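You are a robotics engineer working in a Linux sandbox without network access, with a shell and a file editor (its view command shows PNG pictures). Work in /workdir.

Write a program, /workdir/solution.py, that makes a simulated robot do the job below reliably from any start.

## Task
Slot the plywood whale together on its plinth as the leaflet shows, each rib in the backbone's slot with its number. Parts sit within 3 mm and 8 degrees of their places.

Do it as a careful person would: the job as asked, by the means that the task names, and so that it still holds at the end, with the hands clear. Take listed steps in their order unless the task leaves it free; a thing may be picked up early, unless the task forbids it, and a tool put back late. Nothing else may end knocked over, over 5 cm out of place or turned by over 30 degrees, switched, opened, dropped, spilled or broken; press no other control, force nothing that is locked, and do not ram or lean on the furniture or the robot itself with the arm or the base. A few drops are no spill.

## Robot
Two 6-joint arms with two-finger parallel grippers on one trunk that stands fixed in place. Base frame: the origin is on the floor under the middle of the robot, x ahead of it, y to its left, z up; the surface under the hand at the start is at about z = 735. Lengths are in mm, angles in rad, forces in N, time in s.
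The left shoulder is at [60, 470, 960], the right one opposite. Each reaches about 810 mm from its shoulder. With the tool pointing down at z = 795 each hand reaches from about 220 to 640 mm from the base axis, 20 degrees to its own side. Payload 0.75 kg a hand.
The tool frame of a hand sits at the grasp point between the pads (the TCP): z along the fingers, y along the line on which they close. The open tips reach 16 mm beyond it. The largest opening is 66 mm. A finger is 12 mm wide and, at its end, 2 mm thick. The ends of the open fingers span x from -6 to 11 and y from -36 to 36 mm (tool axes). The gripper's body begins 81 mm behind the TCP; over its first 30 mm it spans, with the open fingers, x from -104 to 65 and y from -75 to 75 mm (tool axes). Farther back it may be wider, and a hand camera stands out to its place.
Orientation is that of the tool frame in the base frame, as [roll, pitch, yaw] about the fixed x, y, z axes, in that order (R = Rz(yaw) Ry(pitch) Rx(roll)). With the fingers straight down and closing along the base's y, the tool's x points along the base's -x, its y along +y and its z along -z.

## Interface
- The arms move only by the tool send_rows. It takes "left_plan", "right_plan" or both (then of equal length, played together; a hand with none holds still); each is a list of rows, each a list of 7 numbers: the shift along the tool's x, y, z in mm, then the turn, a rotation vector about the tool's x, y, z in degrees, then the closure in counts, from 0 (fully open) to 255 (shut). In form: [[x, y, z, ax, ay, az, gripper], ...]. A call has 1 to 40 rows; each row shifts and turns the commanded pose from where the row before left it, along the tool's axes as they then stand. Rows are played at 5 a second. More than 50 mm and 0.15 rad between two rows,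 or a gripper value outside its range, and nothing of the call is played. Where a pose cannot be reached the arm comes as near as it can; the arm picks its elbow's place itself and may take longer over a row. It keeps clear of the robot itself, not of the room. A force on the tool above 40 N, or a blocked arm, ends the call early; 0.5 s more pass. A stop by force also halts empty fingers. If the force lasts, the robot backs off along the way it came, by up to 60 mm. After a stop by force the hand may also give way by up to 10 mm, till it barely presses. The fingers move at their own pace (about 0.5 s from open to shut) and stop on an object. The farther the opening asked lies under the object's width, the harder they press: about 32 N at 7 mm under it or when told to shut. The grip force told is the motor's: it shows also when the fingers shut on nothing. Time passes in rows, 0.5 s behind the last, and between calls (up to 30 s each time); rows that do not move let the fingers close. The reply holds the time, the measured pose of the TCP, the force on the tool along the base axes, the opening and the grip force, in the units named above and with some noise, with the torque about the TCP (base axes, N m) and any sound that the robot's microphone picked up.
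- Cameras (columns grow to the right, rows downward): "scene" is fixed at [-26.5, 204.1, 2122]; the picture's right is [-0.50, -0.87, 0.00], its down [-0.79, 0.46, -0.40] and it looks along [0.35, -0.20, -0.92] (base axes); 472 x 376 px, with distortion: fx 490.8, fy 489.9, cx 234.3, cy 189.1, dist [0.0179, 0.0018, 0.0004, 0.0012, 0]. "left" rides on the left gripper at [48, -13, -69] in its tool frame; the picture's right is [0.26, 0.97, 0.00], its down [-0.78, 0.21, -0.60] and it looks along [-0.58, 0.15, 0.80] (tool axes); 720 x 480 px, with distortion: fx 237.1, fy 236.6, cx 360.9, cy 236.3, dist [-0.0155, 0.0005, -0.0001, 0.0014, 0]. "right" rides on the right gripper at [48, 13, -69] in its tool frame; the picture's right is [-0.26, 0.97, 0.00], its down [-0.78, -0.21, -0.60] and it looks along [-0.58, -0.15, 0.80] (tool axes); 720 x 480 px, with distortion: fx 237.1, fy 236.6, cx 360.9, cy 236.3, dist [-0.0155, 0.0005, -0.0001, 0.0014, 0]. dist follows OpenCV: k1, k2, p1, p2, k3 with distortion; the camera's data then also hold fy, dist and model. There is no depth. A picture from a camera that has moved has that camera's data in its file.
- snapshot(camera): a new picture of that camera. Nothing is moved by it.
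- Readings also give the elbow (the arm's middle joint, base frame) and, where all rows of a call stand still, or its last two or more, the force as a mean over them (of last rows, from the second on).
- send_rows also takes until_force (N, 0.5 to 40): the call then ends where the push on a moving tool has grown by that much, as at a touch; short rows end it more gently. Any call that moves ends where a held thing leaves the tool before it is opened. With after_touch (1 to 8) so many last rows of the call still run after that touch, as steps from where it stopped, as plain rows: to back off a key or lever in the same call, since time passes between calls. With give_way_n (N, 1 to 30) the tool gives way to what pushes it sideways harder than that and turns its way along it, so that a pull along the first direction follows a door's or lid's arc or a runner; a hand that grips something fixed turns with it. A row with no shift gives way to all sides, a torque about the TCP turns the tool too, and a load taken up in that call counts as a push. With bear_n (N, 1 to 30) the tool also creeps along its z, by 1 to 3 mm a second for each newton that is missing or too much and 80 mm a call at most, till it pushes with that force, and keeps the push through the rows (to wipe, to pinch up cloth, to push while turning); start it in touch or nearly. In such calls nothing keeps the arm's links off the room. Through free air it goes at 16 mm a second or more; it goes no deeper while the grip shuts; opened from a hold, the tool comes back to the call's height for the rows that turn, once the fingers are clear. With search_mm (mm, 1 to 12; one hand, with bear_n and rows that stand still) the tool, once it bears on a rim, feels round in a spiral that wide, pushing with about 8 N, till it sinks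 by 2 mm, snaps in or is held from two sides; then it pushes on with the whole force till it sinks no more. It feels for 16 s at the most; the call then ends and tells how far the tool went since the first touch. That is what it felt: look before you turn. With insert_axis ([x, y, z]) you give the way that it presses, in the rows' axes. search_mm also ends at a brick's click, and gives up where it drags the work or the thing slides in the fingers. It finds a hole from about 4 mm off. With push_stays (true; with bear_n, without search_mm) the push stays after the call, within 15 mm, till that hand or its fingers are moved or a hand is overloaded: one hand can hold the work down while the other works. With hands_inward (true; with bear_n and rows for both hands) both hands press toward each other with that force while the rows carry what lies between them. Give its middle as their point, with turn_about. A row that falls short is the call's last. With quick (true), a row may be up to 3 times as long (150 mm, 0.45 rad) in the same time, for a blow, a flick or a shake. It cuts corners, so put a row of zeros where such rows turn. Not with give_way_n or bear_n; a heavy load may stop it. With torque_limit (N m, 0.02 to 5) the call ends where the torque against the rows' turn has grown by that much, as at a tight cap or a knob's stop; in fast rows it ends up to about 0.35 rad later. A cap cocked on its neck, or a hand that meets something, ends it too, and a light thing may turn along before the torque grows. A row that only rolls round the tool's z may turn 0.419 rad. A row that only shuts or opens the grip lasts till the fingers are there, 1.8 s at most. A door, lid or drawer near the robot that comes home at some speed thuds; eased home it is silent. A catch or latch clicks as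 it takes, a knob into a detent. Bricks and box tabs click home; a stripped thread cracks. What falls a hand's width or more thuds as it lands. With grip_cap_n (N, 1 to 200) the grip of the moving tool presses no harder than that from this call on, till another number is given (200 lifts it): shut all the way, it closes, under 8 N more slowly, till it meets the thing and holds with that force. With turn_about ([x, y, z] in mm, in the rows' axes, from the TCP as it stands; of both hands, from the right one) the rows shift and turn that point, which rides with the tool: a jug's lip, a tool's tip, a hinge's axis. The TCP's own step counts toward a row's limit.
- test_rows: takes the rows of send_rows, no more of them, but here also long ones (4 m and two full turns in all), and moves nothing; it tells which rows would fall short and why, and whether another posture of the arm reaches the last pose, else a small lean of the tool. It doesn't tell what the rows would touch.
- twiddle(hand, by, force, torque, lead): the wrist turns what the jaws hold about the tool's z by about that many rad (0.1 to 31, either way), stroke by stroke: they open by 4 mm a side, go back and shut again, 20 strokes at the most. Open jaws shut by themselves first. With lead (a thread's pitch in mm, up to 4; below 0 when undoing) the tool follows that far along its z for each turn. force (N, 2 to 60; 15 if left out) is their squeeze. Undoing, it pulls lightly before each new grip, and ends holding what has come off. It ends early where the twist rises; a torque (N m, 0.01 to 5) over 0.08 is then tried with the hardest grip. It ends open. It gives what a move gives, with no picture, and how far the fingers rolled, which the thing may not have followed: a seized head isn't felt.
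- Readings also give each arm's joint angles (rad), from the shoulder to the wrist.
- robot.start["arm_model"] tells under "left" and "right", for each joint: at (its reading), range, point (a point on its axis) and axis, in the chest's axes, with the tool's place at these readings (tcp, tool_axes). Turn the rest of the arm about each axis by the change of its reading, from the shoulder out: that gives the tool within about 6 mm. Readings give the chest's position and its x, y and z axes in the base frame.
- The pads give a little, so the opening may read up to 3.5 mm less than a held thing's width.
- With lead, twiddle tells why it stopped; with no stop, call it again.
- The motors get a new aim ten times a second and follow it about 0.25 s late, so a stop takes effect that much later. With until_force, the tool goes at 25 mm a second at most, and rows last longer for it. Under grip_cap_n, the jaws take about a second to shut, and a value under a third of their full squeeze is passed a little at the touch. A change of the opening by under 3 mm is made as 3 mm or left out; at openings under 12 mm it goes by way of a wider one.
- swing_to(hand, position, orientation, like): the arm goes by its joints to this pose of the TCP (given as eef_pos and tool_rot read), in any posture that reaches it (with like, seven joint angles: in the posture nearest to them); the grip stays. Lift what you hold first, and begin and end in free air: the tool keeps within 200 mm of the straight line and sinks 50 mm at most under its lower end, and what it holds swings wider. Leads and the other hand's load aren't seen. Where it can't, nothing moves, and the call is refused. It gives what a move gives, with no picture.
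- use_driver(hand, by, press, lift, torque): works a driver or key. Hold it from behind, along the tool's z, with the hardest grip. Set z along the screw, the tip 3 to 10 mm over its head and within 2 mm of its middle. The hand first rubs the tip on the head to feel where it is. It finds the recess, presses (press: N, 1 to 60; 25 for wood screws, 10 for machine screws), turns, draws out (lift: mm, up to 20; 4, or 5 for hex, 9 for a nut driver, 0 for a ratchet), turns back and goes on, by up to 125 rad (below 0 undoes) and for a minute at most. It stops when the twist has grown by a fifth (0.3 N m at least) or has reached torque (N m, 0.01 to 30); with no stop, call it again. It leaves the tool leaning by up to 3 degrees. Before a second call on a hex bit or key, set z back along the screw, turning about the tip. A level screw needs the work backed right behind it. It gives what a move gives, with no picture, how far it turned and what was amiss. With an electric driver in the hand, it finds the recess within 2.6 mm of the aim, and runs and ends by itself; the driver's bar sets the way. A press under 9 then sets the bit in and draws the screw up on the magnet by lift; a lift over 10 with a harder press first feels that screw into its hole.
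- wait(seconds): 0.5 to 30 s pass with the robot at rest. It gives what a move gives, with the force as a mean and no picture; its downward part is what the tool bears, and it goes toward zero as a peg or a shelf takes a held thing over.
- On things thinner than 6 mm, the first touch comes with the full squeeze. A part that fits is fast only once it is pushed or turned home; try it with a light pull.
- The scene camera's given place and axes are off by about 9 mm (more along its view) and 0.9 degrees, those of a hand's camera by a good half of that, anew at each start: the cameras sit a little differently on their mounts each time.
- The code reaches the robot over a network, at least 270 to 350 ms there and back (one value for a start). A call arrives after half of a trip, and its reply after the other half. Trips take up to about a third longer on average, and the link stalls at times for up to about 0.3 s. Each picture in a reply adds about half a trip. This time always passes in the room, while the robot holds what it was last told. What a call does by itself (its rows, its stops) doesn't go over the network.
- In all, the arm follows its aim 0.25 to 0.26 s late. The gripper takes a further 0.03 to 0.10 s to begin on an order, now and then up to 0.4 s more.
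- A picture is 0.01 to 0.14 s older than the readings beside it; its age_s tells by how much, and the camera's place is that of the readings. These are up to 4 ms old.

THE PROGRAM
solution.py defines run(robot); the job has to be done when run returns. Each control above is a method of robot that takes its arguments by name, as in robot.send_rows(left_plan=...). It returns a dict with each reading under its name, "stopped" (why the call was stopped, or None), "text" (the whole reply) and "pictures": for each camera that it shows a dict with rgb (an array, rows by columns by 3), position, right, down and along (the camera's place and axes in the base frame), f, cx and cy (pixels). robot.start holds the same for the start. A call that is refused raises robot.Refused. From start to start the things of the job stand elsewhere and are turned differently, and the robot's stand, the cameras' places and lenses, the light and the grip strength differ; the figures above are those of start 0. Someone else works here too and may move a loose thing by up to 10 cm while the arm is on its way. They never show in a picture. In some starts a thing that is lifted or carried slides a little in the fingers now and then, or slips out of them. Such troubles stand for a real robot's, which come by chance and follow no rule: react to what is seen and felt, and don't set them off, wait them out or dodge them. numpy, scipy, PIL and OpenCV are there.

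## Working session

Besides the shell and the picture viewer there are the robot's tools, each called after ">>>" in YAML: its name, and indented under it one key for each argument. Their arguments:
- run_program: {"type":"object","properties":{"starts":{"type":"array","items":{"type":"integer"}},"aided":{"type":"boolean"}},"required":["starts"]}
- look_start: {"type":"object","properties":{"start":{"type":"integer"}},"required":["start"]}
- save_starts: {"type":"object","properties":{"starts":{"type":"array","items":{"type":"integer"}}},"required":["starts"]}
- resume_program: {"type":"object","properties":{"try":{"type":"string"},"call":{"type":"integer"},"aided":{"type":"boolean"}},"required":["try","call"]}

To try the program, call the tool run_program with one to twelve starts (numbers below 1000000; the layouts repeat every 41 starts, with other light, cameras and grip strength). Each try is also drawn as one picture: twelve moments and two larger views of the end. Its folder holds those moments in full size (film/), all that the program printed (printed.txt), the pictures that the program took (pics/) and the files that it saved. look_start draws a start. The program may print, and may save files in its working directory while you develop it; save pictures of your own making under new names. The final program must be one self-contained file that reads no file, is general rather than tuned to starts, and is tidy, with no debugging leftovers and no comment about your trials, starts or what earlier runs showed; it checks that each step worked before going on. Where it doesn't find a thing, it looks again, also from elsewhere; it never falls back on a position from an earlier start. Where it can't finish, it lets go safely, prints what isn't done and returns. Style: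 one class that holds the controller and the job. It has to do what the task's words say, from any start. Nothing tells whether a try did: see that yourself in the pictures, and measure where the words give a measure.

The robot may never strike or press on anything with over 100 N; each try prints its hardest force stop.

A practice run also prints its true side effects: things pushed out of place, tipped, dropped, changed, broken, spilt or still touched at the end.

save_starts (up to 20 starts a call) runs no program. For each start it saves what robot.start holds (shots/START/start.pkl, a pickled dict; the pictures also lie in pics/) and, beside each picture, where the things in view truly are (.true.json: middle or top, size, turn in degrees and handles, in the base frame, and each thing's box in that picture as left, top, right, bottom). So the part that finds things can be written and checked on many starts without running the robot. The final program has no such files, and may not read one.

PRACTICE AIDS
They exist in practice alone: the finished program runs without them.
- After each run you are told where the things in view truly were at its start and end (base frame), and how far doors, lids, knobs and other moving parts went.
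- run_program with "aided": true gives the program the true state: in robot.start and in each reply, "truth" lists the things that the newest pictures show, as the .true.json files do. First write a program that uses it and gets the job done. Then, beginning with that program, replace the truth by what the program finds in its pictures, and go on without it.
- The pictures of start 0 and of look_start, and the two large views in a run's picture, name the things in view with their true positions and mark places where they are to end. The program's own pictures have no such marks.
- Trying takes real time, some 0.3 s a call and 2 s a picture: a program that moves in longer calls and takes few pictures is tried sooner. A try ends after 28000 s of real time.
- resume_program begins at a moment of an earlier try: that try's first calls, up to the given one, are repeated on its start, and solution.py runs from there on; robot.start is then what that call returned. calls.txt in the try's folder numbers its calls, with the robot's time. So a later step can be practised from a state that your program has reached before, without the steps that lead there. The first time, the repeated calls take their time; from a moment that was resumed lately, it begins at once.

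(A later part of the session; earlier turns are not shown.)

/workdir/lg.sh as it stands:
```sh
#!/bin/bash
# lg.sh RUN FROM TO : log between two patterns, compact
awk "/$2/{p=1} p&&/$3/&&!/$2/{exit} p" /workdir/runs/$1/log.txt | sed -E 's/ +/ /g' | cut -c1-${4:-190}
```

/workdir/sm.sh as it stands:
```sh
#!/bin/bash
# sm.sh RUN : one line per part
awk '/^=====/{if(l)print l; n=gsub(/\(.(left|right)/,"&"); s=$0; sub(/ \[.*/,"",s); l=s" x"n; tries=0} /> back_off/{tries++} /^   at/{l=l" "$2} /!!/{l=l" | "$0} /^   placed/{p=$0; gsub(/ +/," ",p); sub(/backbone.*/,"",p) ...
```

>>> run_program:
  starts: [205,206,208,209,210,211,212,213,216,217,219,222]

```text
start 205: the program ran to its end; ended at 2957 s after 1627 calls; force stops 0; side effects: none; picture: runs/038_start205/film.png
truly, at the start (base frame, mm): slotted plinth middle [418.0, -26.0, 745.0], turned -85.0 degrees; plywood leg middle [662.0, 349.0, 782.0], turned -100.0 degrees; plywood leg middle [617.0, -382.0, 782.0], turned -86.0 degrees; blue wave middle [396.0, 398.0, 757.0], turned -100.0 degrees; teal wave middle [402.0, -397.0, 757.0], turned -86.0 degrees; black name plate middle [348.0, -401.0, 756.0], turned -86.0 degrees; beige rib middle [441.0, 343.0, 772.0], turned -100.0 degrees; blue rib middle [494.0, 333.0, 776.0], turned -100.0 degrees; white flipper rib middle [556.0, 369.0, 779.0], turned -100.0 degrees; beige rib middle [600.0, 314.0, 780.0], turned -100.0 degrees; blue rib middle [617.0, 404.0, 779.0], turned -100.0 degrees; white rib middle [511.0, 424.0, 778.0], turned -100.0 degrees; beige rib middle [566.0, -432.0, 775.0], turned -86.0 degrees; blue rib middle [560.0, -340.0, 772.0], turned -86.0 degrees; white rib middle [506.0, -344.0, 769.0], turned -86.0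 degrees; beige rib middle [459.0, -439.0, 766.0], turned -86.0 degrees
truly, at the end (base frame, mm): slotted plinth middle [418.0, -26.0, 745.0], turned -85.0 degrees; plywood leg middle [410.0, 62.0, 786.0], turned -175.0 degrees; plywood leg middle [421.0, -58.0, 786.0], turned -175.0 degrees; blue wave middle [458.0, 56.0, 761.0], turned -85.0 degrees; teal wave middle [471.0, -100.0, 761.0], turned -85.0 degrees; black name plate middle [373.0, -90.0, 760.0], turned -85.0 degrees; beige rib middle [405.0, 122.0, 826.0], turned -175.0 degrees; blue rib middle [407.0, 98.0, 827.0], turned -175.0 degrees; white flipper rib middle [409.0, 74.0, 827.0], turned 5.0 degrees; beige rib middle [412.0, 50.0, 827.0], turned 5.0 degrees; blue rib middle [414.0, 26.0, 827.0], turned -175.0 degrees; white rib middle [416.0, 3.0, 827.0], turned -175.0 degrees; beige rib middle [418.0, -21.0, 827.0], turned -175.0 degrees; blue rib middle [420.0, -45.0, 826.0], turned -175.0 degrees; white rib middle [422.0, -69.0, 826.0], turned -175.0 degrees; beige rib middle [424.0, -93.0, 827.0], turned -175.0 degrees
The whale is built.

start 206: the program ran to its end; ended at 3176 s after 1760 calls; force stops 0; side effects: none; picture: runs/038_start206/film.png
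truly, at the start (base frame, mm): slotted plinth middle [493.0, 50.0, 745.0], turned -95.0 degrees; plywood leg middle [604.0, 437.0, 782.0], turned -82.0 degrees; plywood leg middle [617.0, -306.0, 782.0], turned -82.0 degrees; blue wave middle [337.0, 401.0, 757.0], turned -82.0 degrees; teal wave middle [403.0, -335.0, 757.0], turned -82.0 degrees; black name plate middle [349.0, -342.0, 756.0], turned -82.0 degrees; beige rib middle [396.0, 362.0, 772.0], turned -82.0 degrees; blue rib middle [450.0, 369.0, 776.0], turned -82.0 degrees; white flipper rib middle [497.0, 422.0, 779.0], turned -82.0 degrees; beige rib middle [557.0, 384.0, 780.0], turned -82.0 degrees; blue rib middle [545.0, 475.0, 779.0], turned -82.0 degrees; white rib middle [438.0, 461.0, 778.0], turned -82.0 degrees; beige rib middle [569.0, -359.0, 775.0], turned -82.0 degrees; blue rib middle [557.0, -268.0, 772.0], turned -82.0 degrees; white rib middle [504.0, -275.0, 769.0], turned -82.0 degrees; beige rib middle [462.0, -373.0, 766.0], turned -82.0 degrees
truly, at the end (base frame, mm): slotted plinth middle [465.0, 44.0, 745.0], turned -98.0 degrees; plywood leg middle [461.0, 13.0, 786.0], turned -8.0 degrees; blue wave middle [523.0, 115.0, 761.0], turned 82.0 degrees; teal wave middle [501.0, -39.0, 761.0], turned 82.0 degrees; black name plate middle [407.0, -8.0, 760.0], turned -98.0 degrees; beige rib middle [487.0, 191.0, 826.0], turned -8.0 degrees; blue rib middle [483.0, 167.0, 827.0], turned -8.0 degrees; white flipper rib middle [480.0, 144.0, 827.0], turned -8.0 degrees; beige rib middle [476.0, 120.0, 827.0], turned -8.0 degrees; blue rib middle [473.0, 96.0, 827.0], turned -7.0 degrees; white rib middle [470.0, 72.0, 827.0], turned 172.0 degrees; beige rib middle [466.0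, 49.0, 827.0], turned -9.0 degrees; blue rib middle [463.0, 25.0, 826.0], turned -8.0 degrees; white rib middle [459.0, 1.0, 826.0], turned 172.0 degrees; beige rib middle [456.0, -23.0, 827.0], turned 172.0 degrees; blue rib middle [453.0, -46.0, 828.0], turned 172.0 degrees
Trying again: the name plate does not go into its seat
The whale is built.

start 208: the program ran to its end; ended at 3061 s after 1674 calls; force stops 0; side effects: none; picture: runs/038_start208/film.png
truly, at the start (base frame, mm): slotted plinth middle [485.0, -1.0, 745.0], turned -98.0 degrees; plywood leg middle [662.0, 321.0, 782.0], turned -90.0 degrees; plywood leg middle [698.0, -462.0, 782.0], turned -117.0 degrees; blue wave middle [392.0, 320.0, 757.0], turned -90.0 degrees; teal wave middle [505.0, -364.0, 757.0], turned -117.0 degrees; black name plate middle [457.0, -339.0, 756.0], turned -117.0 degrees; beige rib middle [446.0, 274.0, 772.0], turned -90.0 degrees; blue rib middle [500.0, 274.0, 776.0], turned -90.0 degrees; white flipper rib middle [554.0, 321.0, 779.0], turned -90.0 degrees; beige rib middle [608.0, 275.0, 780.0], turned -90.0 degrees; blue rib middle [608.0, 367.0, 779.0], turned -90.0 degrees; white rib middle [500.0, 366.0, 778.0], turned -90.0 degrees; beige rib middle [629.0, -478.0, 775.0], turned -117.0 degrees; blue rib middle [670.0, -396.0, 772.0], turned -117.0 degrees; white rib middle [622.0, -372.0, 769.0], turned -117.0 degrees; beige rib middle [532.0, -429.0, 766.0], turned -117.0 degrees
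truly, at the end (base frame, mm): slotted plinth middle [454.0, -8.0, 745.0], turned -102.0 degrees; plywood leg middle [473.0, 78.0, 786.0], turned 168.0 degrees; plywood leg middle [448.0, -39.0, 786.0], turned -12.0 degrees; blue wave middle [516.0, 59.0, 761.0], turned 78.0 degrees; teal wave middle [484.0, -94.0, 761.0], turned -102.0 degrees; black name plate middle [393.0, -56.0, 760.0], turned -102.0 degrees; beige rib middle [485.0, 137.0, 826.0], turned -12.0 degrees; blue rib middle [480.0, 113.0, 827.0], turned -11.0 degrees; white flipper rib middle [475.0, 90.0, 827.0], turned -12.0 degrees; beige rib middle [470.0, 66.0, 827.0], turned -12.0 degrees; blue rib middle [465.0, 43.0, 827.0], turned -11.0 degrees; white rib middle [461.0, 19.0, 827.0], turned -12.0 degrees; beige rib middle [456.0, -4.0, 827.0], turned 168.0 degrees; blue rib middle [451.0, -28.0, 826.0], turned 168.0 degrees; white rib middle [446.0, -51.0, 826.0], turned -12.0 degrees; beige rib middle [440.0, -75.0, 827.0], turned -12.0 degrees
The whale is built.

start 209: the program ran to its end; ended at 3086 s after 1688 calls; force stops 0; side effects: none; picture: runs/038_start209/film.png
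truly, at the start (base frame, mm): slotted plinth middle [532.0, 49.0, 745.0], turned -87.0 degrees; plywood leg middle [702.0, 447.0, 782.0], turned -86.0 degrees; plywood leg middle [671.0, -291.0, 782.0], turned -93.0 degrees; blue wave middle [433.0, 428.0, 757.0], turned -86.0 degrees; teal wave middle [455.0, -281.0, 757.0], turned -93.0 degrees; black name plate middle [402.0, -279.0, 756.0], turned -93.0 degrees; beige rib middle [490.0, 386.0, 772.0], turned -86.0 degrees; blue rib middle [543.0, 390.0, 776.0], turned -86.0 degrees; white flipper rib middle [594.0, 439.0, 779.0], turned -86.0 degrees; beige rib middle [651.0, 397.0, 780.0], turned -86.0 degrees; blue rib middle [645.0, 489.0, 779.0], turned -86.0 degrees; white rib middle [537.0, 481.0, 778.0], turned -86.0 degrees; beige rib middle [615.0, -334.0, 775.0], turned -93.0 degrees; blue rib middle [619.0, -242.0, 772.0], turned -93.0 degrees; white rib middle [565.0, -240.0, 769.0], turned -93.0 degrees; beige rib middle [507.0, -329.0, 766.0], turned -93.0 degrees
truly, at the end (base frame, mm): slotted plinth middle [507.0, 38.0, 745.0], turned -89.0 degrees; plywood leg middle [505.0, 126.0, 786.0], turned -179.0 degrees; blue wave middle [552.0, 117.0, 761.0], turned 91.0 degrees; teal wave middle [556.0, -38.0, 761.0], turned -88.0 degrees; black name plate middle [458.0, -23.0, 760.0], turned -88.0 degrees; beige rib middle [504.0, 186.0, 826.0], turned 2.0 degrees; blue rib middle [504.0, 162.0, 827.0], turned -179.0 degrees; white flipper rib middle [505.0, 138.0, 827.0], turned 2.0 degrees; beige rib middle [506.0, 114.0, 827.0], turned 2.0 degrees; blue rib middle [506.0, 90.0, 827.0], turned 1.0 degrees; white rib middle [507.0, 66.0, 827.0], turned 2.0 degrees; beige rib middle [507.0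, 42.0, 827.0], turned -178.0 degrees; blue rib middle [508.0, 18.0, 826.0], turned -178.0 degrees; white rib middle [508.0, -6.0, 826.0], turned -178.0 degrees; beige rib middle [509.0, -30.0, 827.0], turned -179.0 degrees; blue rib middle [510.0, -53.0, 828.0], turned -178.0 degrees
The whale is built.

start 210: the program ran to its end; ended at 3371 s after 1782 calls; force stops 0; side effects: none; picture: runs/038_start210/film.png
truly, at the start (base frame, mm): slotted plinth middle [494.0, 61.0, 745.0], turned -84.0 degrees; plywood leg middle [665.0, 424.0, 782.0], turned -80.0 degrees; plywood leg middle [709.0, -332.0, 782.0], turned -84.0 degrees; blue wave middle [399.0, 379.0, 757.0], turned -80.0 degrees; teal wave middle [494.0, -355.0, 757.0], turned -84.0 degrees; black name plate middle [440.0, -361.0, 756.0], turned -84.0 degrees; beige rib middle [460.0, 343.0, 772.0], turned -80.0 degrees; blue rib middle [513.0, 352.0, 776.0], turned -80.0 degrees; white flipper rib middle [559.0, 406.0, 779.0], turned -80.0 degrees; beige rib middle [620.0, 370.0, 780.0], turned -80.0 degrees; blue rib middle [604.0, 461.0, 779.0], turned -80.0 degrees; white rib middle [498.0, 442.0, 778.0], turned -80.0 degrees; beige rib middle [660.0, -384.0, 775.0], turned -84.0 degrees; blue rib middle [650.0, -292.0, 772.0], turned -84.0 degrees; white rib middle [597.0, -298.0, 769.0], turned -84.0 degrees; beige rib middle [553.0, -395.0, 766.0], turned -84.0 degrees
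truly, at the end (base frame, mm): slotted plinth middle [465.0, 65.0, 745.0], turned -85.0 degrees; plywood leg middle [458.0, 152.0, 786.0], turned -175.0 degrees; plywood leg middle [468.0, 33.0, 786.0], turned 5.0 degrees; blue wave middle [505.0, 147.0, 761.0], turned 95.0 degrees; teal wave middle [518.0, -9.0, 761.0], turned -85.0 degrees; black name plate middle [420.0, 0.0, 760.0], turned -85.0 degrees; beige rib middle [453.0, 212.0, 826.0], turned 5.0 degrees; blue rib middle [455.0, 188.0, 827.0], turned -175.0 degrees; white flipper rib middle [457.0, 164.0, 827.0], turned 5.0 degrees; beige rib middle [459.0, 140.0, 827.0], turned 5.0 degrees; blue rib middle [461.0, 117.0, 827.0], turned 5.0 degrees; white rib middle [463.0, 93.0, 827.0], turned 6.0 degrees; beige rib middle [465.0, 69.0, 827.0], turned 5.0 degrees; blue rib middle [467.0, 45.0, 826.0], turned 5.0 degrees; white rib middle [469.0, 21.0, 826.0], turned -175.0 degrees; beige rib middle [471.0, -3.0, 827.0], turned -176.0 degrees
The whale is built.

start 211: the program ran to its end; ended at 3047 s after 1624 calls; force stops 0; side effects: none; picture: runs/038_start211/film.png
truly, at the start (base frame, mm): slotted plinth middle [441.0, 7.0, 745.0], turned -94.0 degrees; plywood leg middle [599.0, 321.0, 782.0], turned -103.0 degrees; plywood leg middle [569.0, -364.0, 782.0], turned -90.0 degrees; blue wave middle [336.0, 384.0, 757.0], turned -103.0 degrees; teal wave middle [353.0, -364.0, 757.0], turned -90.0 degrees; black name plate middle [299.0, -364.0, 756.0], turned -90.0 degrees; beige rib middle [378.0, 327.0, 772.0], turned -103.0 degrees; blue rib middle [431.0, 314.0, 776.0], turned -103.0 degrees; white flipper rib middle [494.0, 346.0, 779.0], turned -103.0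 degrees; beige rib middle [536.0, 289.0, 780.0], turned -103.0 degrees; blue rib middle [557.0, 379.0, 779.0], turned -103.0 degrees; white rib middle [452.0, 404.0, 778.0], turned -103.0 degrees; beige rib middle [515.0, -410.0, 775.0], turned -90.0 degrees; blue rib middle [515.0, -318.0, 772.0], turned -90.0 degrees; white rib middle [461.0, -318.0, 769.0], turned -90.0 degrees; beige rib middle [407.0, -410.0, 766.0], turned -90.0 degrees
truly, at the end (base frame, mm): slotted plinth middle [441.0, 7.0, 745.0], turned -94.0 degrees; plywood leg middle [447.0, 95.0, 786.0], turned -4.0 degrees; plywood leg middle [440.0, -25.0, 786.0], turned 176.0 degrees; blue wave middle [493.0, 82.0, 761.0], turned -94.0 degrees; teal wave middle [484.0, -73.0, 761.0], turned 86.0 degrees; black name plate middle [388.0, -50.0, 760.0], turned -93.0 degrees; beige rib middle [451.0, 155.0, 826.0], turned -4.0 degrees; blue rib middle [450.0, 131.0, 827.0], turned -4.0 degrees; white flipper rib middle [448.0, 107.0, 827.0], turned -4.0 degrees; beige rib middle [447.0, 83.0, 827.0], turned -3.0 degrees; blue rib middle [445.0, 59.0, 827.0], turned 176.0 degrees; white rib middle [444.0, 35.0, 827.0], turned -3.0 degrees; beige rib middle [442.0, 11.0, 827.0], turned 176.0 degrees; blue rib middle [441.0, -13.0, 826.0], turned 176.0 degrees; white rib middle [439.0, -37.0, 826.0], turned 176.0 degrees; beige rib middle [438.0, -61.0, 827.0], turned 176.0 degrees
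The whale is built.

start 212: the program ran to its end; ended at 3797 s after 2026 calls; force stops 0; side effects: none; picture: runs/038_start212/film.png
truly, at the start (base frame, mm): slotted plinth middle [520.0, 147.0, 745.0], turned -88.0 degrees; plywood leg middle [742.0, 491.0, 782.0], turned -86.0 degrees; plywood leg middle [713.0, -288.0, 782.0], turned -97.0 degrees; blue wave middle [473.0, 471.0, 757.0], turned -86.0 degrees; teal wave middle [499.0, -263.0, 757.0], turned -97.0 degrees; black name plate middle [445.0, -256.0, 756.0], turned -97.0 degrees; beige rib middle [530.0, 429.0, 772.0], turned -86.0 degrees; blue rib middle [584.0, 433.0, 776.0], turned -86.0 degrees; white flipper rib middle [635.0, 483.0, 779.0], turned -86.0 degrees; beige rib middle [692.0, 441.0, 780.0], turned -86.0 degrees; blue rib middle [685.0, 532.0, 779.0], turned -86.0 degrees; white rib middle [578.0, 525.0, 778.0], turned -86.0 degrees; beige rib middle [654.0, -327.0, 775.0], turned -97.0 degrees; blue rib middle [665.0, -236.0, 772.0], turned -97.0 degrees; white rib middle [611.0, -229.0, 769.0], turned -97.0 degrees; beige rib middle [547.0, -315.0, 766.0], turned -97.0 degrees
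truly, at the end (base frame, mm): slotted plinth middle [486.0, 151.0, 745.0], turned -90.0 degrees; plywood leg middle [485.0, 239.0, 786.0], turned -180.0 degrees; plywood leg middle [486.0, 119.0, 786.0], turned 0.0 degrees; blue wave middle [533.0, 229.0, 761.0], turned -90.0 degrees; teal wave middle [533.0, 73.0, 761.0], turned -89.0 degrees; black name plate middle [436.0, 91.0, 760.0], turned -89.0 degrees; beige rib middle [485.0, 299.0, 826.0], turned 0.0 degrees; blue rib middle [485.0, 275.0, 827.0], turned 0.0 degrees; white flipper rib middle [485.0, 251.0, 827.0], turned 1.0 degrees; beige rib middle [485.0, 227.0, 827.0], turned 0.0 degrees; blue rib middle [485.0, 203.0, 827.0], turned 0.0 degrees; white rib middle [485.0, 179.0, 827.0], turned -179.0 degrees; beige rib middle [485.0, 155.0, 827.0], turned 0.0 degrees; blue rib middle [485.0, 131.0, 826.0], turned 0.0 degrees; white rib middle [486.0, 107.0, 826.0], turned 0.0 degrees; beige rib middle [486.0, 83.0, 827.0], turned 0.0 degrees
The whale is built.

start 213: the program ran to its end; ended at 3077 s after 1673 calls; force stops 0; side effects: none; picture: runs/038_start213/film.png
truly, at the start (base frame, mm): slotted plinth middle [378.0, 19.0, 745.0], turned -84.0 degrees; plywood leg middle [543.0, 434.0, 782.0], turned -89.0 degrees; plywood leg middle [553.0, -313.0, 782.0], turned -84.0 degrees; blue wave middle [273.0, 429.0, 757.0], turned -89.0 degrees; teal wave middle [338.0, -335.0, 757.0], turned -84.0 degrees; black name plate middle [284.0, -340.0, 756.0], turned -84.0 degrees; beige rib middle [328.0, 384.0, 772.0], turned -89.0 degrees; blue rib middle [382.0, 385.0, 776.0], turned -89.0 degrees; white flipper rib middle [435.0, 432.0, 779.0], turned -89.0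 degrees; beige rib middle [490.0, 387.0, 780.0], turned -89.0 degrees; blue rib middle [488.0, 479.0, 779.0], turned -89.0 degrees; white rib middle [380.0, 477.0, 778.0], turned -89.0 degrees; beige rib middle [504.0, -364.0, 775.0], turned -84.0 degrees; blue rib middle [494.0, -273.0, 772.0], turned -84.0 degrees; white rib middle [440.0, -278.0, 769.0], turned -84.0 degrees; beige rib middle [396.0, -375.0, 766.0], turned -84.0 degrees
truly, at the end (base frame, mm): slotted plinth middle [379.0, 18.0, 745.0], turned -84.0 degrees; plywood leg middle [370.0, 106.0, 786.0], turned 6.0 degrees; plywood leg middle [382.0, -13.0, 786.0], turned -174.0 degrees; blue wave middle [418.0, 101.0, 761.0], turned 96.0 degrees; teal wave middle [433.0, -54.0, 761.0], turned 96.0 degrees; black name plate middle [335.0, -46.0, 760.0], turned -84.0 degrees; beige rib middle [364.0, 166.0, 826.0], turned -174.0 degrees; blue rib middle [367.0, 142.0, 827.0], turned 6.0 degrees; white flipper rib middle [369.0, 118.0, 827.0], turned 6.0 degrees; beige rib middle [371.0, 94.0, 827.0], turned 6.0 degrees; blue rib middle [374.0, 70.0, 827.0], turned 6.0 degrees; white rib middle [376.0, 46.0, 827.0], turned 5.0 degrees; beige rib middle [379.0, 22.0, 827.0], turned -174.0 degrees; blue rib middle [381.0, -2.0, 826.0], turned -175.0 degrees; white rib middle [384.0, -26.0, 826.0], turned -175.0 degrees; beige rib middle [386.0, -49.0, 827.0], turned -174.0 degrees
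The whale is built.

start 216: the program ran to its end; ended at 3054 s after 1692 calls; force stops 0; side effects: none; picture: runs/038_start216/film.png
truly, at the start (base frame, mm): slotted plinth middle [482.0, 63.0, 745.0], turned -92.0 degrees; plywood leg middle [651.0, 418.0, 782.0], turned -94.0 degrees; plywood leg middle [684.0, -343.0, 782.0], turned -86.0 degrees; blue wave middle [382.0, 434.0, 757.0], turned -94.0 degrees; teal wave middle [469.0, -359.0, 757.0], turned -86.0 degrees; black name plate middle [415.0, -363.0, 756.0], turned -86.0 degrees; beige rib middle [433.0, 385.0, 772.0], turned -94.0 degrees; blue rib middle [487.0, 382.0, 776.0], turned -94.0 degrees; white flipper rib middle [543.0, 424.0, 779.0], turned -94.0 degrees; beige rib middle [594.0, 375.0, 780.0], turned -94.0 degrees; blue rib middle [600.0, 467.0, 779.0], turned -94.0 degrees; white rib middle [492.0, 473.0, 778.0], turned -94.0 degrees; beige rib middle [634.0, -393.0, 775.0], turned -86.0 degrees; blue rib middle [627.0, -301.0, 772.0], turned -86.0 degrees; white rib middle [573.0, -305.0, 769.0], turned -86.0 degrees; beige rib middle [526.0, -401.0, 766.0], turned -86.0 degrees
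truly, at the end (base frame, mm): slotted plinth middle [483.0, 64.0, 745.0], turned -92.0 degrees; plywood leg middle [486.0, 152.0, 786.0], turned -2.0 degrees; plywood leg middle [482.0, 32.0, 786.0], turned -2.0 degrees; blue wave middle [533.0, 140.0, 761.0], turned 88.0 degrees; teal wave middle [527.0, -16.0, 761.0], turned -92.0 degrees; black name plate middle [431.0, 5.0, 760.0], turned -92.0 degrees; beige rib middle [488.0, 211.0, 826.0], turned -2.0 degrees; blue rib middle [487.0, 187.0, 827.0], turned -2.0 degrees; white flipper rib middle [487.0, 163.0, 827.0], turned -2.0 degrees; beige rib middle [486.0, 139.0, 827.0], turned -2.0 degrees; blue rib middle [485.0, 115.0, 827.0], turned 178.0 degrees; white rib middle [484.0, 91.0, 827.0], turned -2.0 degrees; beige rib middle [483.0, 67.0, 827.0], turned -2.0 degrees; blue rib middle [483.0, 43.0, 826.0], turned 178.0 degrees; white rib middle [482.0, 19.0, 826.0], turned 178.0 degrees; beige rib middle [481.0, -5.0, 827.0], turned 178.0 degrees
The whale is built.

start 217: the program ran to its end; ended at 3210 s after 1800 calls; force stops 0; side effects: none; picture: runs/038_start217/film.png
truly, at the start (base frame, mm): slotted plinth middle [517.0, 62.0, 745.0], turned -94.0 degrees; plywood leg middle [760.0, 480.0, 782.0], turned -91.0 degrees; plywood leg middle [712.0, -285.0, 782.0], turned -84.0 degrees; blue wave middle [490.0, 483.0, 757.0], turned -91.0 degrees; teal wave middle [497.0, -308.0, 757.0], turned -84.0 degrees; black name plate middle [443.0, -314.0, 756.0], turned -84.0 degrees; beige rib middle [544.0, 436.0, 772.0], turned -91.0 degrees; blue rib middle [598.0, 435.0, 776.0], turned -91.0 degrees; white flipper rib middle [652.0, 481.0, 779.0], turned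 -91.0 degrees; beige rib middle [706.0, 434.0, 780.0], turned -91.0 degrees; blue rib middle [707.0, 526.0, 779.0], turned -91.0 degrees; white rib middle [599.0, 527.0, 778.0], turned -91.0 degrees; beige rib middle [663.0, -336.0, 775.0], turned -84.0 degrees; blue rib middle [653.0, -245.0, 772.0], turned -84.0 degrees; white rib middle [599.0, -251.0, 769.0], turned -84.0 degrees; beige rib middle [555.0, -348.0, 766.0], turned -84.0 degrees
truly, at the end (base frame, mm): slotted plinth middle [499.0, 54.0, 745.0], turned -96.0 degrees; plywood leg middle [508.0, 142.0, 786.0], turned 174.0 degrees; plywood leg middle [496.0, 22.0, 786.0], turned -6.0 degrees; blue wave middle [553.0, 128.0, 761.0], turned 84.0 degrees; teal wave middle [538.0, -28.0, 761.0], turned -95.0 degrees; black name plate middle [443.0, 0.0, 760.0], turned -96.0 degrees; beige rib middle [514.0, 202.0, 826.0], turned -6.0 degrees; blue rib middle [511.0, 178.0, 827.0], turned 174.0 degrees; white flipper rib middle [509.0, 154.0, 827.0], turned 174.0 degrees; beige rib middle [507.0, 130.0, 827.0], turned 174.0 degrees; blue rib middle [505.0, 106.0, 827.0], turned 174.0 degrees; white rib middle [502.0, 82.0, 827.0], turned 174.0 degrees; beige rib middle [500.0, 58.0, 827.0], turned 174.0 degrees; blue rib middle [498.0, 34.0, 826.0], turned -5.0 degrees; white rib middle [495.0, 10.0, 826.0], turned -6.0 degrees; beige rib middle [492.0, -13.0, 827.0], turned 175.0 degrees
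The whale is built.

start 219: the program ran to its end; ended at 2921 s after 1642 calls; force stops 0; side effects: none; picture: runs/038_start219/film.png
truly, at the start (base frame, mm): slotted plinth middle [411.0, 38.0, 745.0], turned -93.0 degrees; plywood leg middle [619.0, 426.0, 782.0], turned -88.0 degrees; plywood leg middle [560.0, -412.0, 782.0], turned -117.0 degrees; blue wave middle [349.0, 417.0, 757.0], turned -88.0 degrees; teal wave middle [367.0, -316.0, 757.0], turned -117.0 degrees; black name plate middle [319.0, -292.0, 756.0], turned -117.0 degrees; beige rib middle [405.0, 373.0, 772.0], turned -88.0 degrees; blue rib middle [459.0, 375.0, 776.0], turned -88.0 degrees; white flipper rib middle [511.0, 423.0, 779.0], turned -88.0 degrees; beige rib middle [567.0, 378.0, 780.0], turned -88.0 degrees; blue rib middle [564.0, 470.0, 779.0], turned -88.0 degrees; white rib middle [456.0, 467.0, 778.0], turned -88.0 degrees; beige rib middle [491.0, -429.0, 775.0], turned -117.0 degrees; blue rib middle [533.0, -347.0, 772.0], turned -117.0 degrees; white rib middle [484.0, -323.0, 769.0], turned -117.0 degrees; beige rib middle [395.0, -381.0, 766.0], turned -117.0 degrees
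truly, at the end (base frame, mm): slotted plinth middle [412.0, 38.0, 745.0], turned -93.0 degrees; plywood leg middle [416.0, 126.0, 786.0], turned 177.0 degrees; plywood leg middle [410.0, 6.0, 786.0], turned 177.0 degrees; blue wave middle [462.0, 114.0, 761.0], turned -93.0 degrees; teal wave middle [455.0, -42.0, 761.0], turned -93.0 degrees; black name plate middle [359.0, -19.0, 760.0], turned -93.0 degrees; beige rib middle [419.0, 186.0, 826.0], turned -3.0 degrees; blue rib middle [418.0, 162.0, 827.0], turned -3.0 degrees; white flipper rib middle [417.0, 138.0, 827.0], turned 177.0 degrees; beige rib middle [416.0, 114.0, 827.0], turned -3.0 degrees; blue rib middle [414.0, 90.0, 827.0], turned 177.0 degrees; white rib middle [413.0, 66.0, 827.0], turned 178.0 degrees; beige rib middle [412.0, 42.0, 827.0], turned 177.0 degrees; blue rib middle [411.0, 18.0, 826.0], turned 177.0 degrees; white rib middle [410.0, -6.0, 826.0], turned 177.0 degrees; beige rib middle [409.0, -30.0, 827.0], turned 178.0 degrees
Trying again: the teal wave is not where it was
The whale is built.

start 222: the program ran to its end; ended at 3716 s after 2006 calls; force stops 0; side effects: none; picture: runs/038_start222/film.png
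truly, at the start (base frame, mm): slotted plinth middle [532.0, 113.0, 745.0], turned -94.0 degrees; plywood leg middle [681.0, 458.0, 782.0], turned -86.0 degrees; plywood leg middle [728.0, -258.0, 782.0], turned -79.0 degrees; blue wave middle [411.0, 440.0, 757.0], turned -86.0 degrees; teal wave middle [516.0, -301.0, 757.0], turned -79.0 degrees; black name plate middle [464.0, -311.0, 756.0], turned -79.0 degrees; beige rib middle [468.0, 398.0, 772.0], turned -86.0 degrees; blue rib middle [522.0, 401.0, 776.0], turned -86.0 degrees; white flipper rib middle [573.0, 451.0, 779.0], turned -86.0 degrees; beige rib middle [630.0, 408.0, 780.0], turned -86.0 degrees; blue rib middle [624.0, 500.0, 779.0], turned -86.0 degrees; white rib middle [516.0, 493.0, 778.0], turned -86.0 degrees; beige rib middle [684.0, -314.0, 775.0], turned -79.0 degrees; blue rib middle [666.0, -224.0, 772.0], turned -79.0 degrees; white rib middle [613.0, -234.0, 769.0], turned -79.0 degrees; beige rib middle [578.0, -335.0, 766.0], turned -79.0 degrees
truly, at the end (base frame, mm): slotted plinth middle [504.0, 120.0, 745.0], turned -95.0 degrees; plywood leg middle [502.0, 87.0, 786.0], turned -5.0 degrees; blue wave middle [557.0, 194.0, 761.0], turned -95.0 degrees; teal wave middle [545.0, 38.0, 761.0], turned -94.0 degrees; black name plate middle [449.0, 64.0, 760.0], turned -95.0 degrees; beige rib middle [516.0, 267.0, 826.0], turned -5.0 degrees; blue rib middle [514.0, 243.0, 827.0], turned -4.0 degrees; white flipper rib middle [512.0, 219.0, 827.0], turned -4.0 degrees; beige rib middle [511.0, 195.0, 827.0], turned -4.0 degrees; blue rib middle [508.0, 171.0, 827.0], turned -4.0 degrees; white rib middle [507.0, 147.0, 827.0], turned -4.0 degrees; beige rib middle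 [505.0, 123.0, 827.0], turned -4.0 degrees; blue rib middle [503.0, 99.0, 826.0], turned 176.0 degrees; white rib middle [501.0, 75.0, 826.0], turned -5.0 degrees; beige rib middle [499.0, 52.0, 827.0], turned 175.0 degrees; blue rib middle [497.0, 27.0, 828.0], turned -5.0 degrees
The whale is built.
```

```bash
cd /workdir; grep -H "!!" runs/038_*/log.txt | cut -c1-160; for d in runs/038_*; do echo -n "$d pooled-min: "; grep "^   pooled" $d/log.txt | awk '{print $(NF-1), $2 $3}' | sort -n | head -3 | tr '\n' ';'; echo; done; python - <<'E'
import glob,re,numpy as np
for d in sorted(glob.glob('runs/038_*')):
    L=[l for l in open(d+'/log.txt') if l.startswith('   final')]
    v={l[9:l.index('[')].strip():np.array(l[l.index('[')+1:l.index(']')].split(),float) for l in L}
    s=sorted(v,key=lambda n:-np.linalg.norm(v[n][:3]))[:2]; a=max(v,key=lambda n:abs(v[n][3:]).max())
    print(d,[(n,v[n][:3].round(1).tolist()) for n in s],a,v[a][3:])
E
./sm.sh 038_start206 220 | head -4
```

```text
runs/038_start206/log.txt:!! TROUBLE in set_in Trouble the name plate does not go into its seat
runs/038_start219/log.txt:!! TROUBLE in grip Trouble the teal wave is not where it was
runs/038_start205 pooled-min: 0.64 frontleg;0.68 rib4;0.69 tealwave;
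runs/038_start206 pooled-min: 0.71 tealwave;0.76 rib7;0.77 frontleg;
runs/038_start208 pooled-min: 0.73 hindleg;0.73 rib4;0.74 rib1;
runs/038_start209 pooled-min: 0.65 tealwave;0.7 rib9;0.75 rib4;
runs/038_start210 pooled-min: 0.64 bluewave;0.64 frontleg;0.67 tealwave;
runs/038_start211 pooled-min: 0.7 tealwave;0.72 rib7;0.73 rib4;
runs/038_start212 pooled-min: 0.55 tealwave;0.67 rib7;0.67 rib9;
runs/038_start213 pooled-min: 0.64 rib7;0.7 rib9;0.73 tealwave;
runs/038_start216 pooled-min: 0.64 tealwave;0.65 bluewave;0.66 frontleg;
runs/038_start217 pooled-min: 0.63 tealwave;0.65 rib6;0.67 rib9;
runs/038_start219 pooled-min: 0.57 tealwave;0.6 rib7;0.66 rib4;
runs/038_start222 pooled-min: 0.64 rib4;0.71 rib10;0.71 rib7;
runs/038_start205 [('front leg', [0.5, 0.2, -1.4]), ('rib 8', [-0.8, -0.4, -0.6])] front leg [ 0.25 -1.26  0.12]
runs/038_start206 [('rib 3', [0.6, 0.4, -0.6]), ('front leg', [-0.4, 0.0, -0.8])] rib 5 [-0.08  0.1   1.08]
runs/038_start208 [('front leg', [0.3, 0.1, -0.8]), ('rib 8', [-0.6, 0.3, -0.5])] rib 2 [0.02 0.51 0.93]
runs/038_start209 [('front leg', [0.3, 0.4, -0.8]), ('fluke', [-0.9, -0.1, -0.2])] teal wave [-1.16 -0.05  0.09]
runs/038_start210 [('spout', [-0.5, 0.1, 0.7]), ('front leg', [0.4, 0.2, -0.6])] front leg [ 0.15 -0.74  0.28]
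runs/038_start211 [('front leg', [-0.4, -0.6, -1.3]), ('fluke', [-1.1, 0.1, -0.1])] front leg [-0.24  0.84  0.08]
runs/038_start212 [('front leg', [1.1, 0.5, -1.5]), ('rib 5', [-0.0, -0.7, -0.7])] front leg [ 0.27 -1.37  0.24]
runs/038_start213 [('front leg', [-0.8, -0.2, -1.3]), ('fluke', [-1.0, 0.0, 0.3])] rib 6 [-0.03  0.19 -1.1 ]
runs/038_start216 [('front leg', [-0.8, -0.5, -1.4]), ('fluke', [-1.3, 0.1, -0.2])] front leg [-0.24  1.19 -0.44]
runs/038_start217 [('front leg', [0.4, -0.1, -1.3]), ('hind leg', [0.1, -0.2, -0.9])] front leg [-0.17 -0.82  0.24]
runs/038_start219 [('front leg', [0.9, -1.2, 0.8]), ('rib 3', [-0.6, 0.4, -0.5])] front leg [-1.1  -0.96 -0.19]
runs/038_start222 [('front leg', [0.5, 0.2, -1.2]), ('fluke', [-1.2, 0.1, -0.2])] teal wave [-1.18  0.51  0.21]
name plate x1 16 5 5 16 5 5 | !! TROUBLE in set_in Trouble the name plate does not go into its seat
name plate x1 16 5 1 placed [-0. 0.05 0.5 -0.54 -0.19 0.17] 
teal wave x1 16 5 1 placed [-0.17 -0.03 -0.12 0.2 -0.03 0.06] 
blue wave x1 16 5 1 placed [-0. -0.04 0.15 0.06 0.09 0. ] 
```

```bash
cd /workdir; ./lg.sh 038_start206 "===== name plate" "===== teal" 190 | grep -v "^[lr] t" | grep -v "> advance" | cut -c1-190 | head -90
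```

```text
===== name plate [('right', array([ 3.5 , 0. , 26.06, -173.87, -0. , 46.59]), 6.0)]
 > pick right name plate
 > travel left
 > travel right 17.0
 > grip right name plate
 reg 26 right camera nameplate:42/58 rightrack:130/130 tealwave:62/69 rib10:75/76 rib12:42/50 rib11:14/14 rib9:64/69 rib8:66/68 hindleg:7/9 moved [ 0.86 0.85 0.03 0.06 -0.01 0.13]
 shares
 reg 27 right camera nameplate:80/80 rightrack:90/90 tealwave:82/94 rib10:44/45 rib12:38/42 rib9:55/57 rib8:65/68 moved [-0.18 -0.11 0.1 -0.06 0.21 0.14]
 shares
 reg 28 right camera nameplate:102/102 rightrack:59/59 tealwave:71/92 rib10:28/29 rib12:25/25 rib9:43/43 rib8:62/63 moved [ 0.63 -0.18 -0.01 -0.23 0.16 -0.22]
 shares
 reg 29 right camera nameplate:82/92 rightrack:46/53 tealwave:55/75 rib10:26/26 rib12:10/12 rib9:33/37 rib8:58/59 moved [ 0.07 0.11 -0.16 -0.02 -0.13 0.06]
 shares
 grip miss [-0.21 -0.85 -0.81 0.23 -0.07 -0.26]
 > back_off right 20.5 50
 reg 30 right camera rightrack:200/200 tealwave:59/69 rib10:71/71 rib12:36/42 rib11:12/12 rib9:71/74 rib8:71/73 hindleg:8/9 nameplate:57/59 moved [-0.32 0.51 -0.25 -0.04 -0.05 -0. ]
 shares
 in hand [ 0.67 0.08 0.35 -0.21 1.26 0.67]
 > set_in right name plate
 > travel right
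 across 30 True
 reg 31 right camera plinth:397/397 nameplate:51/59 moved [-0.23 -0.21 0.1 -0.04 -0.03 -0.03]
 shares
 in hand [ 0.73 0.08 0.39 -0.26 1.38 0.7 ]
 reg 32 left camera nameplate:54/60 plinth:487/497 moved [-6.02 2.74 0.55 -0. 0.99 0.31]
 shares
 crossed [-0.97 -0.05 0.54 0.05 -1.01 -0.02]
 reg 33 right camera plinth:398/398 nameplate:49/57 moved [ 0.03 -0.16 0. -0.02 0.03 0.02]
 shares
 in hand [ 0.47 -0.07 0.6 -0.38 0.31 0.69]
 reg 34 right camera plinth:350/350 nameplate:49/52 moved [-0.22 0.13 0.27 0.04 0.03 -0.06]
 shares
 in hand [ 0.54 -0.07 0.54 -0.39 0.41 0.76]
 reg 35 right camera plinth:318/318 nameplate:55/57 moved [ 0.14 -0.12 -0.29 0.04 -0.02 -0.01]
 shares
 in hand [ 0.58 -0.06 0.58 -0.42 0.56 0.77]
 at 16 [ 0.62 0.66 0.49 0.01 0.4 -0.04] seat off [0. 0. 0.]
 reg 36 right camera plinth:309/309 nameplate:57/60 moved [-0.11 0.11 -0.05 0.01 0. 0.01]
 shares
 in hand [ 0.73 -0.04 0.68 -0.38 1.28 0.79]
 at 5 [-1.75 2.33 7.27 0.12 0.06 -0.16] seat off [0. 0. 0.]
 reg 37 right camera plinth:311/311 nameplate:54/60 moved [ 0.01 -0.08 -0.11 0. -0. -0.01]
 shares
 in hand [ 0.75 -0.04 0.53 -0.34 2.75 0.82]
 at 5 [-1.5 2.19 6.72 0.14 -0.99 -0.22] seat off [0. 0. 0.]
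 > back_off right 8.278942403776796 20
 reg 38 right camera plinth:387/387 nameplate:55/59 moved [ 0.15 0.15 -0.21 -0.08 0.01 0.05]
 shares
 in hand [ 0.77 -0.03 0.52 -0.33 2.98 0.87]
 reg 39 right camera plinth:359/359 nameplate:52/60 moved [-0.12 -0.01 0.32 0.06 0.02 -0.02]
 shares
 in hand [ 0.8 -0.02 0.5 -0.33 3.12 0.92]
 reg 40 right camera plinth:322/322 nameplate:51/59 moved [-0.05 -0.13 -0.12 -0. -0.02 -0.01]
 shares
 in hand [ 0.81 -0.03 0.49 -0.32 3.2 0.93]
 at 16 [-0.42 -0.01 0.96 0.47 -0.49 -0.32] seat off [0. 0. 0.]
 reg 41 right camera plinth:295/295 nameplate:54/63 moved [-0.27 0.05 -0.01 0.02 -0.01 -0. ]
 shares
 in hand [ 0.82 -0.03 0.6 -0.31 3.05 0.97]
 at 5 [-3.62 0.02 5.47 -0.25 0.75 -0.26] seat off [0. 0. 0.]
 reg 42 right camera plinth:293/293 nameplate:49/61 moved [-0. 0.02 -0.06 -0. -0. 0.04]
 shares
 in hand [ 0.87 -0.05 0.76 -0.29 1.87 1.05]
 at 5 [-3.57 0.12 4.55 -0.13 1.46 -0.32] seat off [0. 0. 0.]
 > back_off right 10.454017717808483 20
!! TROUBLE in set_in Trouble the name plate does not go into its seat
 > clear_hands
 > survey_again
 > travel right
found again plinth 0.86 [-0. 0. 0. 0. 0. -0.]
found again rest 0.88 [2.84 2.84 0. 0. 0. 0. ]
found again block 0.91 [2.74 0. 0. 0. 0. 0. ]
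found again left rack 0.78 [-3.03 0. -0. 0. 0. -0. ]
found again right rack 0.8 [ 2.82 0. -0. 0. 0. -0. ]
 > install name plate
===== name plate [('right', array([ 3.16, -0.07, 27.16, -172.55, -1.46, 49.26]), 6.0)]
 > set_in right name plate
 > travel right
 across 30 True
 reg 44 right camera plinth:398/398 nameplate:52/60 moved [ 0.21 -0.18 0.06 -0.05 -0.05 0.08]
 shares
 in hand [ 0.89 -0.06 0.61 -0.34 1.85 1.01]
 reg 45 left camera nameplate:62/67 plinth:480/509 moved [-1.46 0.09 0.73 -0.06 1.84 0.03]
 shares
 crossed [-0.87 -0.05 0.41 0. -1.81 -0.08]
 reg 46 right camera plinth:397/397 nameplate:50/59 moved [-0.01 0.1 0.21 -0.01 0.06 0.01]
 shares
 in hand [ 0.4 -0.19 0.66 -0.51 0.02 0.82]
 reg 47 right camera plinth:352/352 nameplate:53/56 moved [ 0.02 0.03 -0.15 -0.04 -0.03 -0.03]
 shares
```

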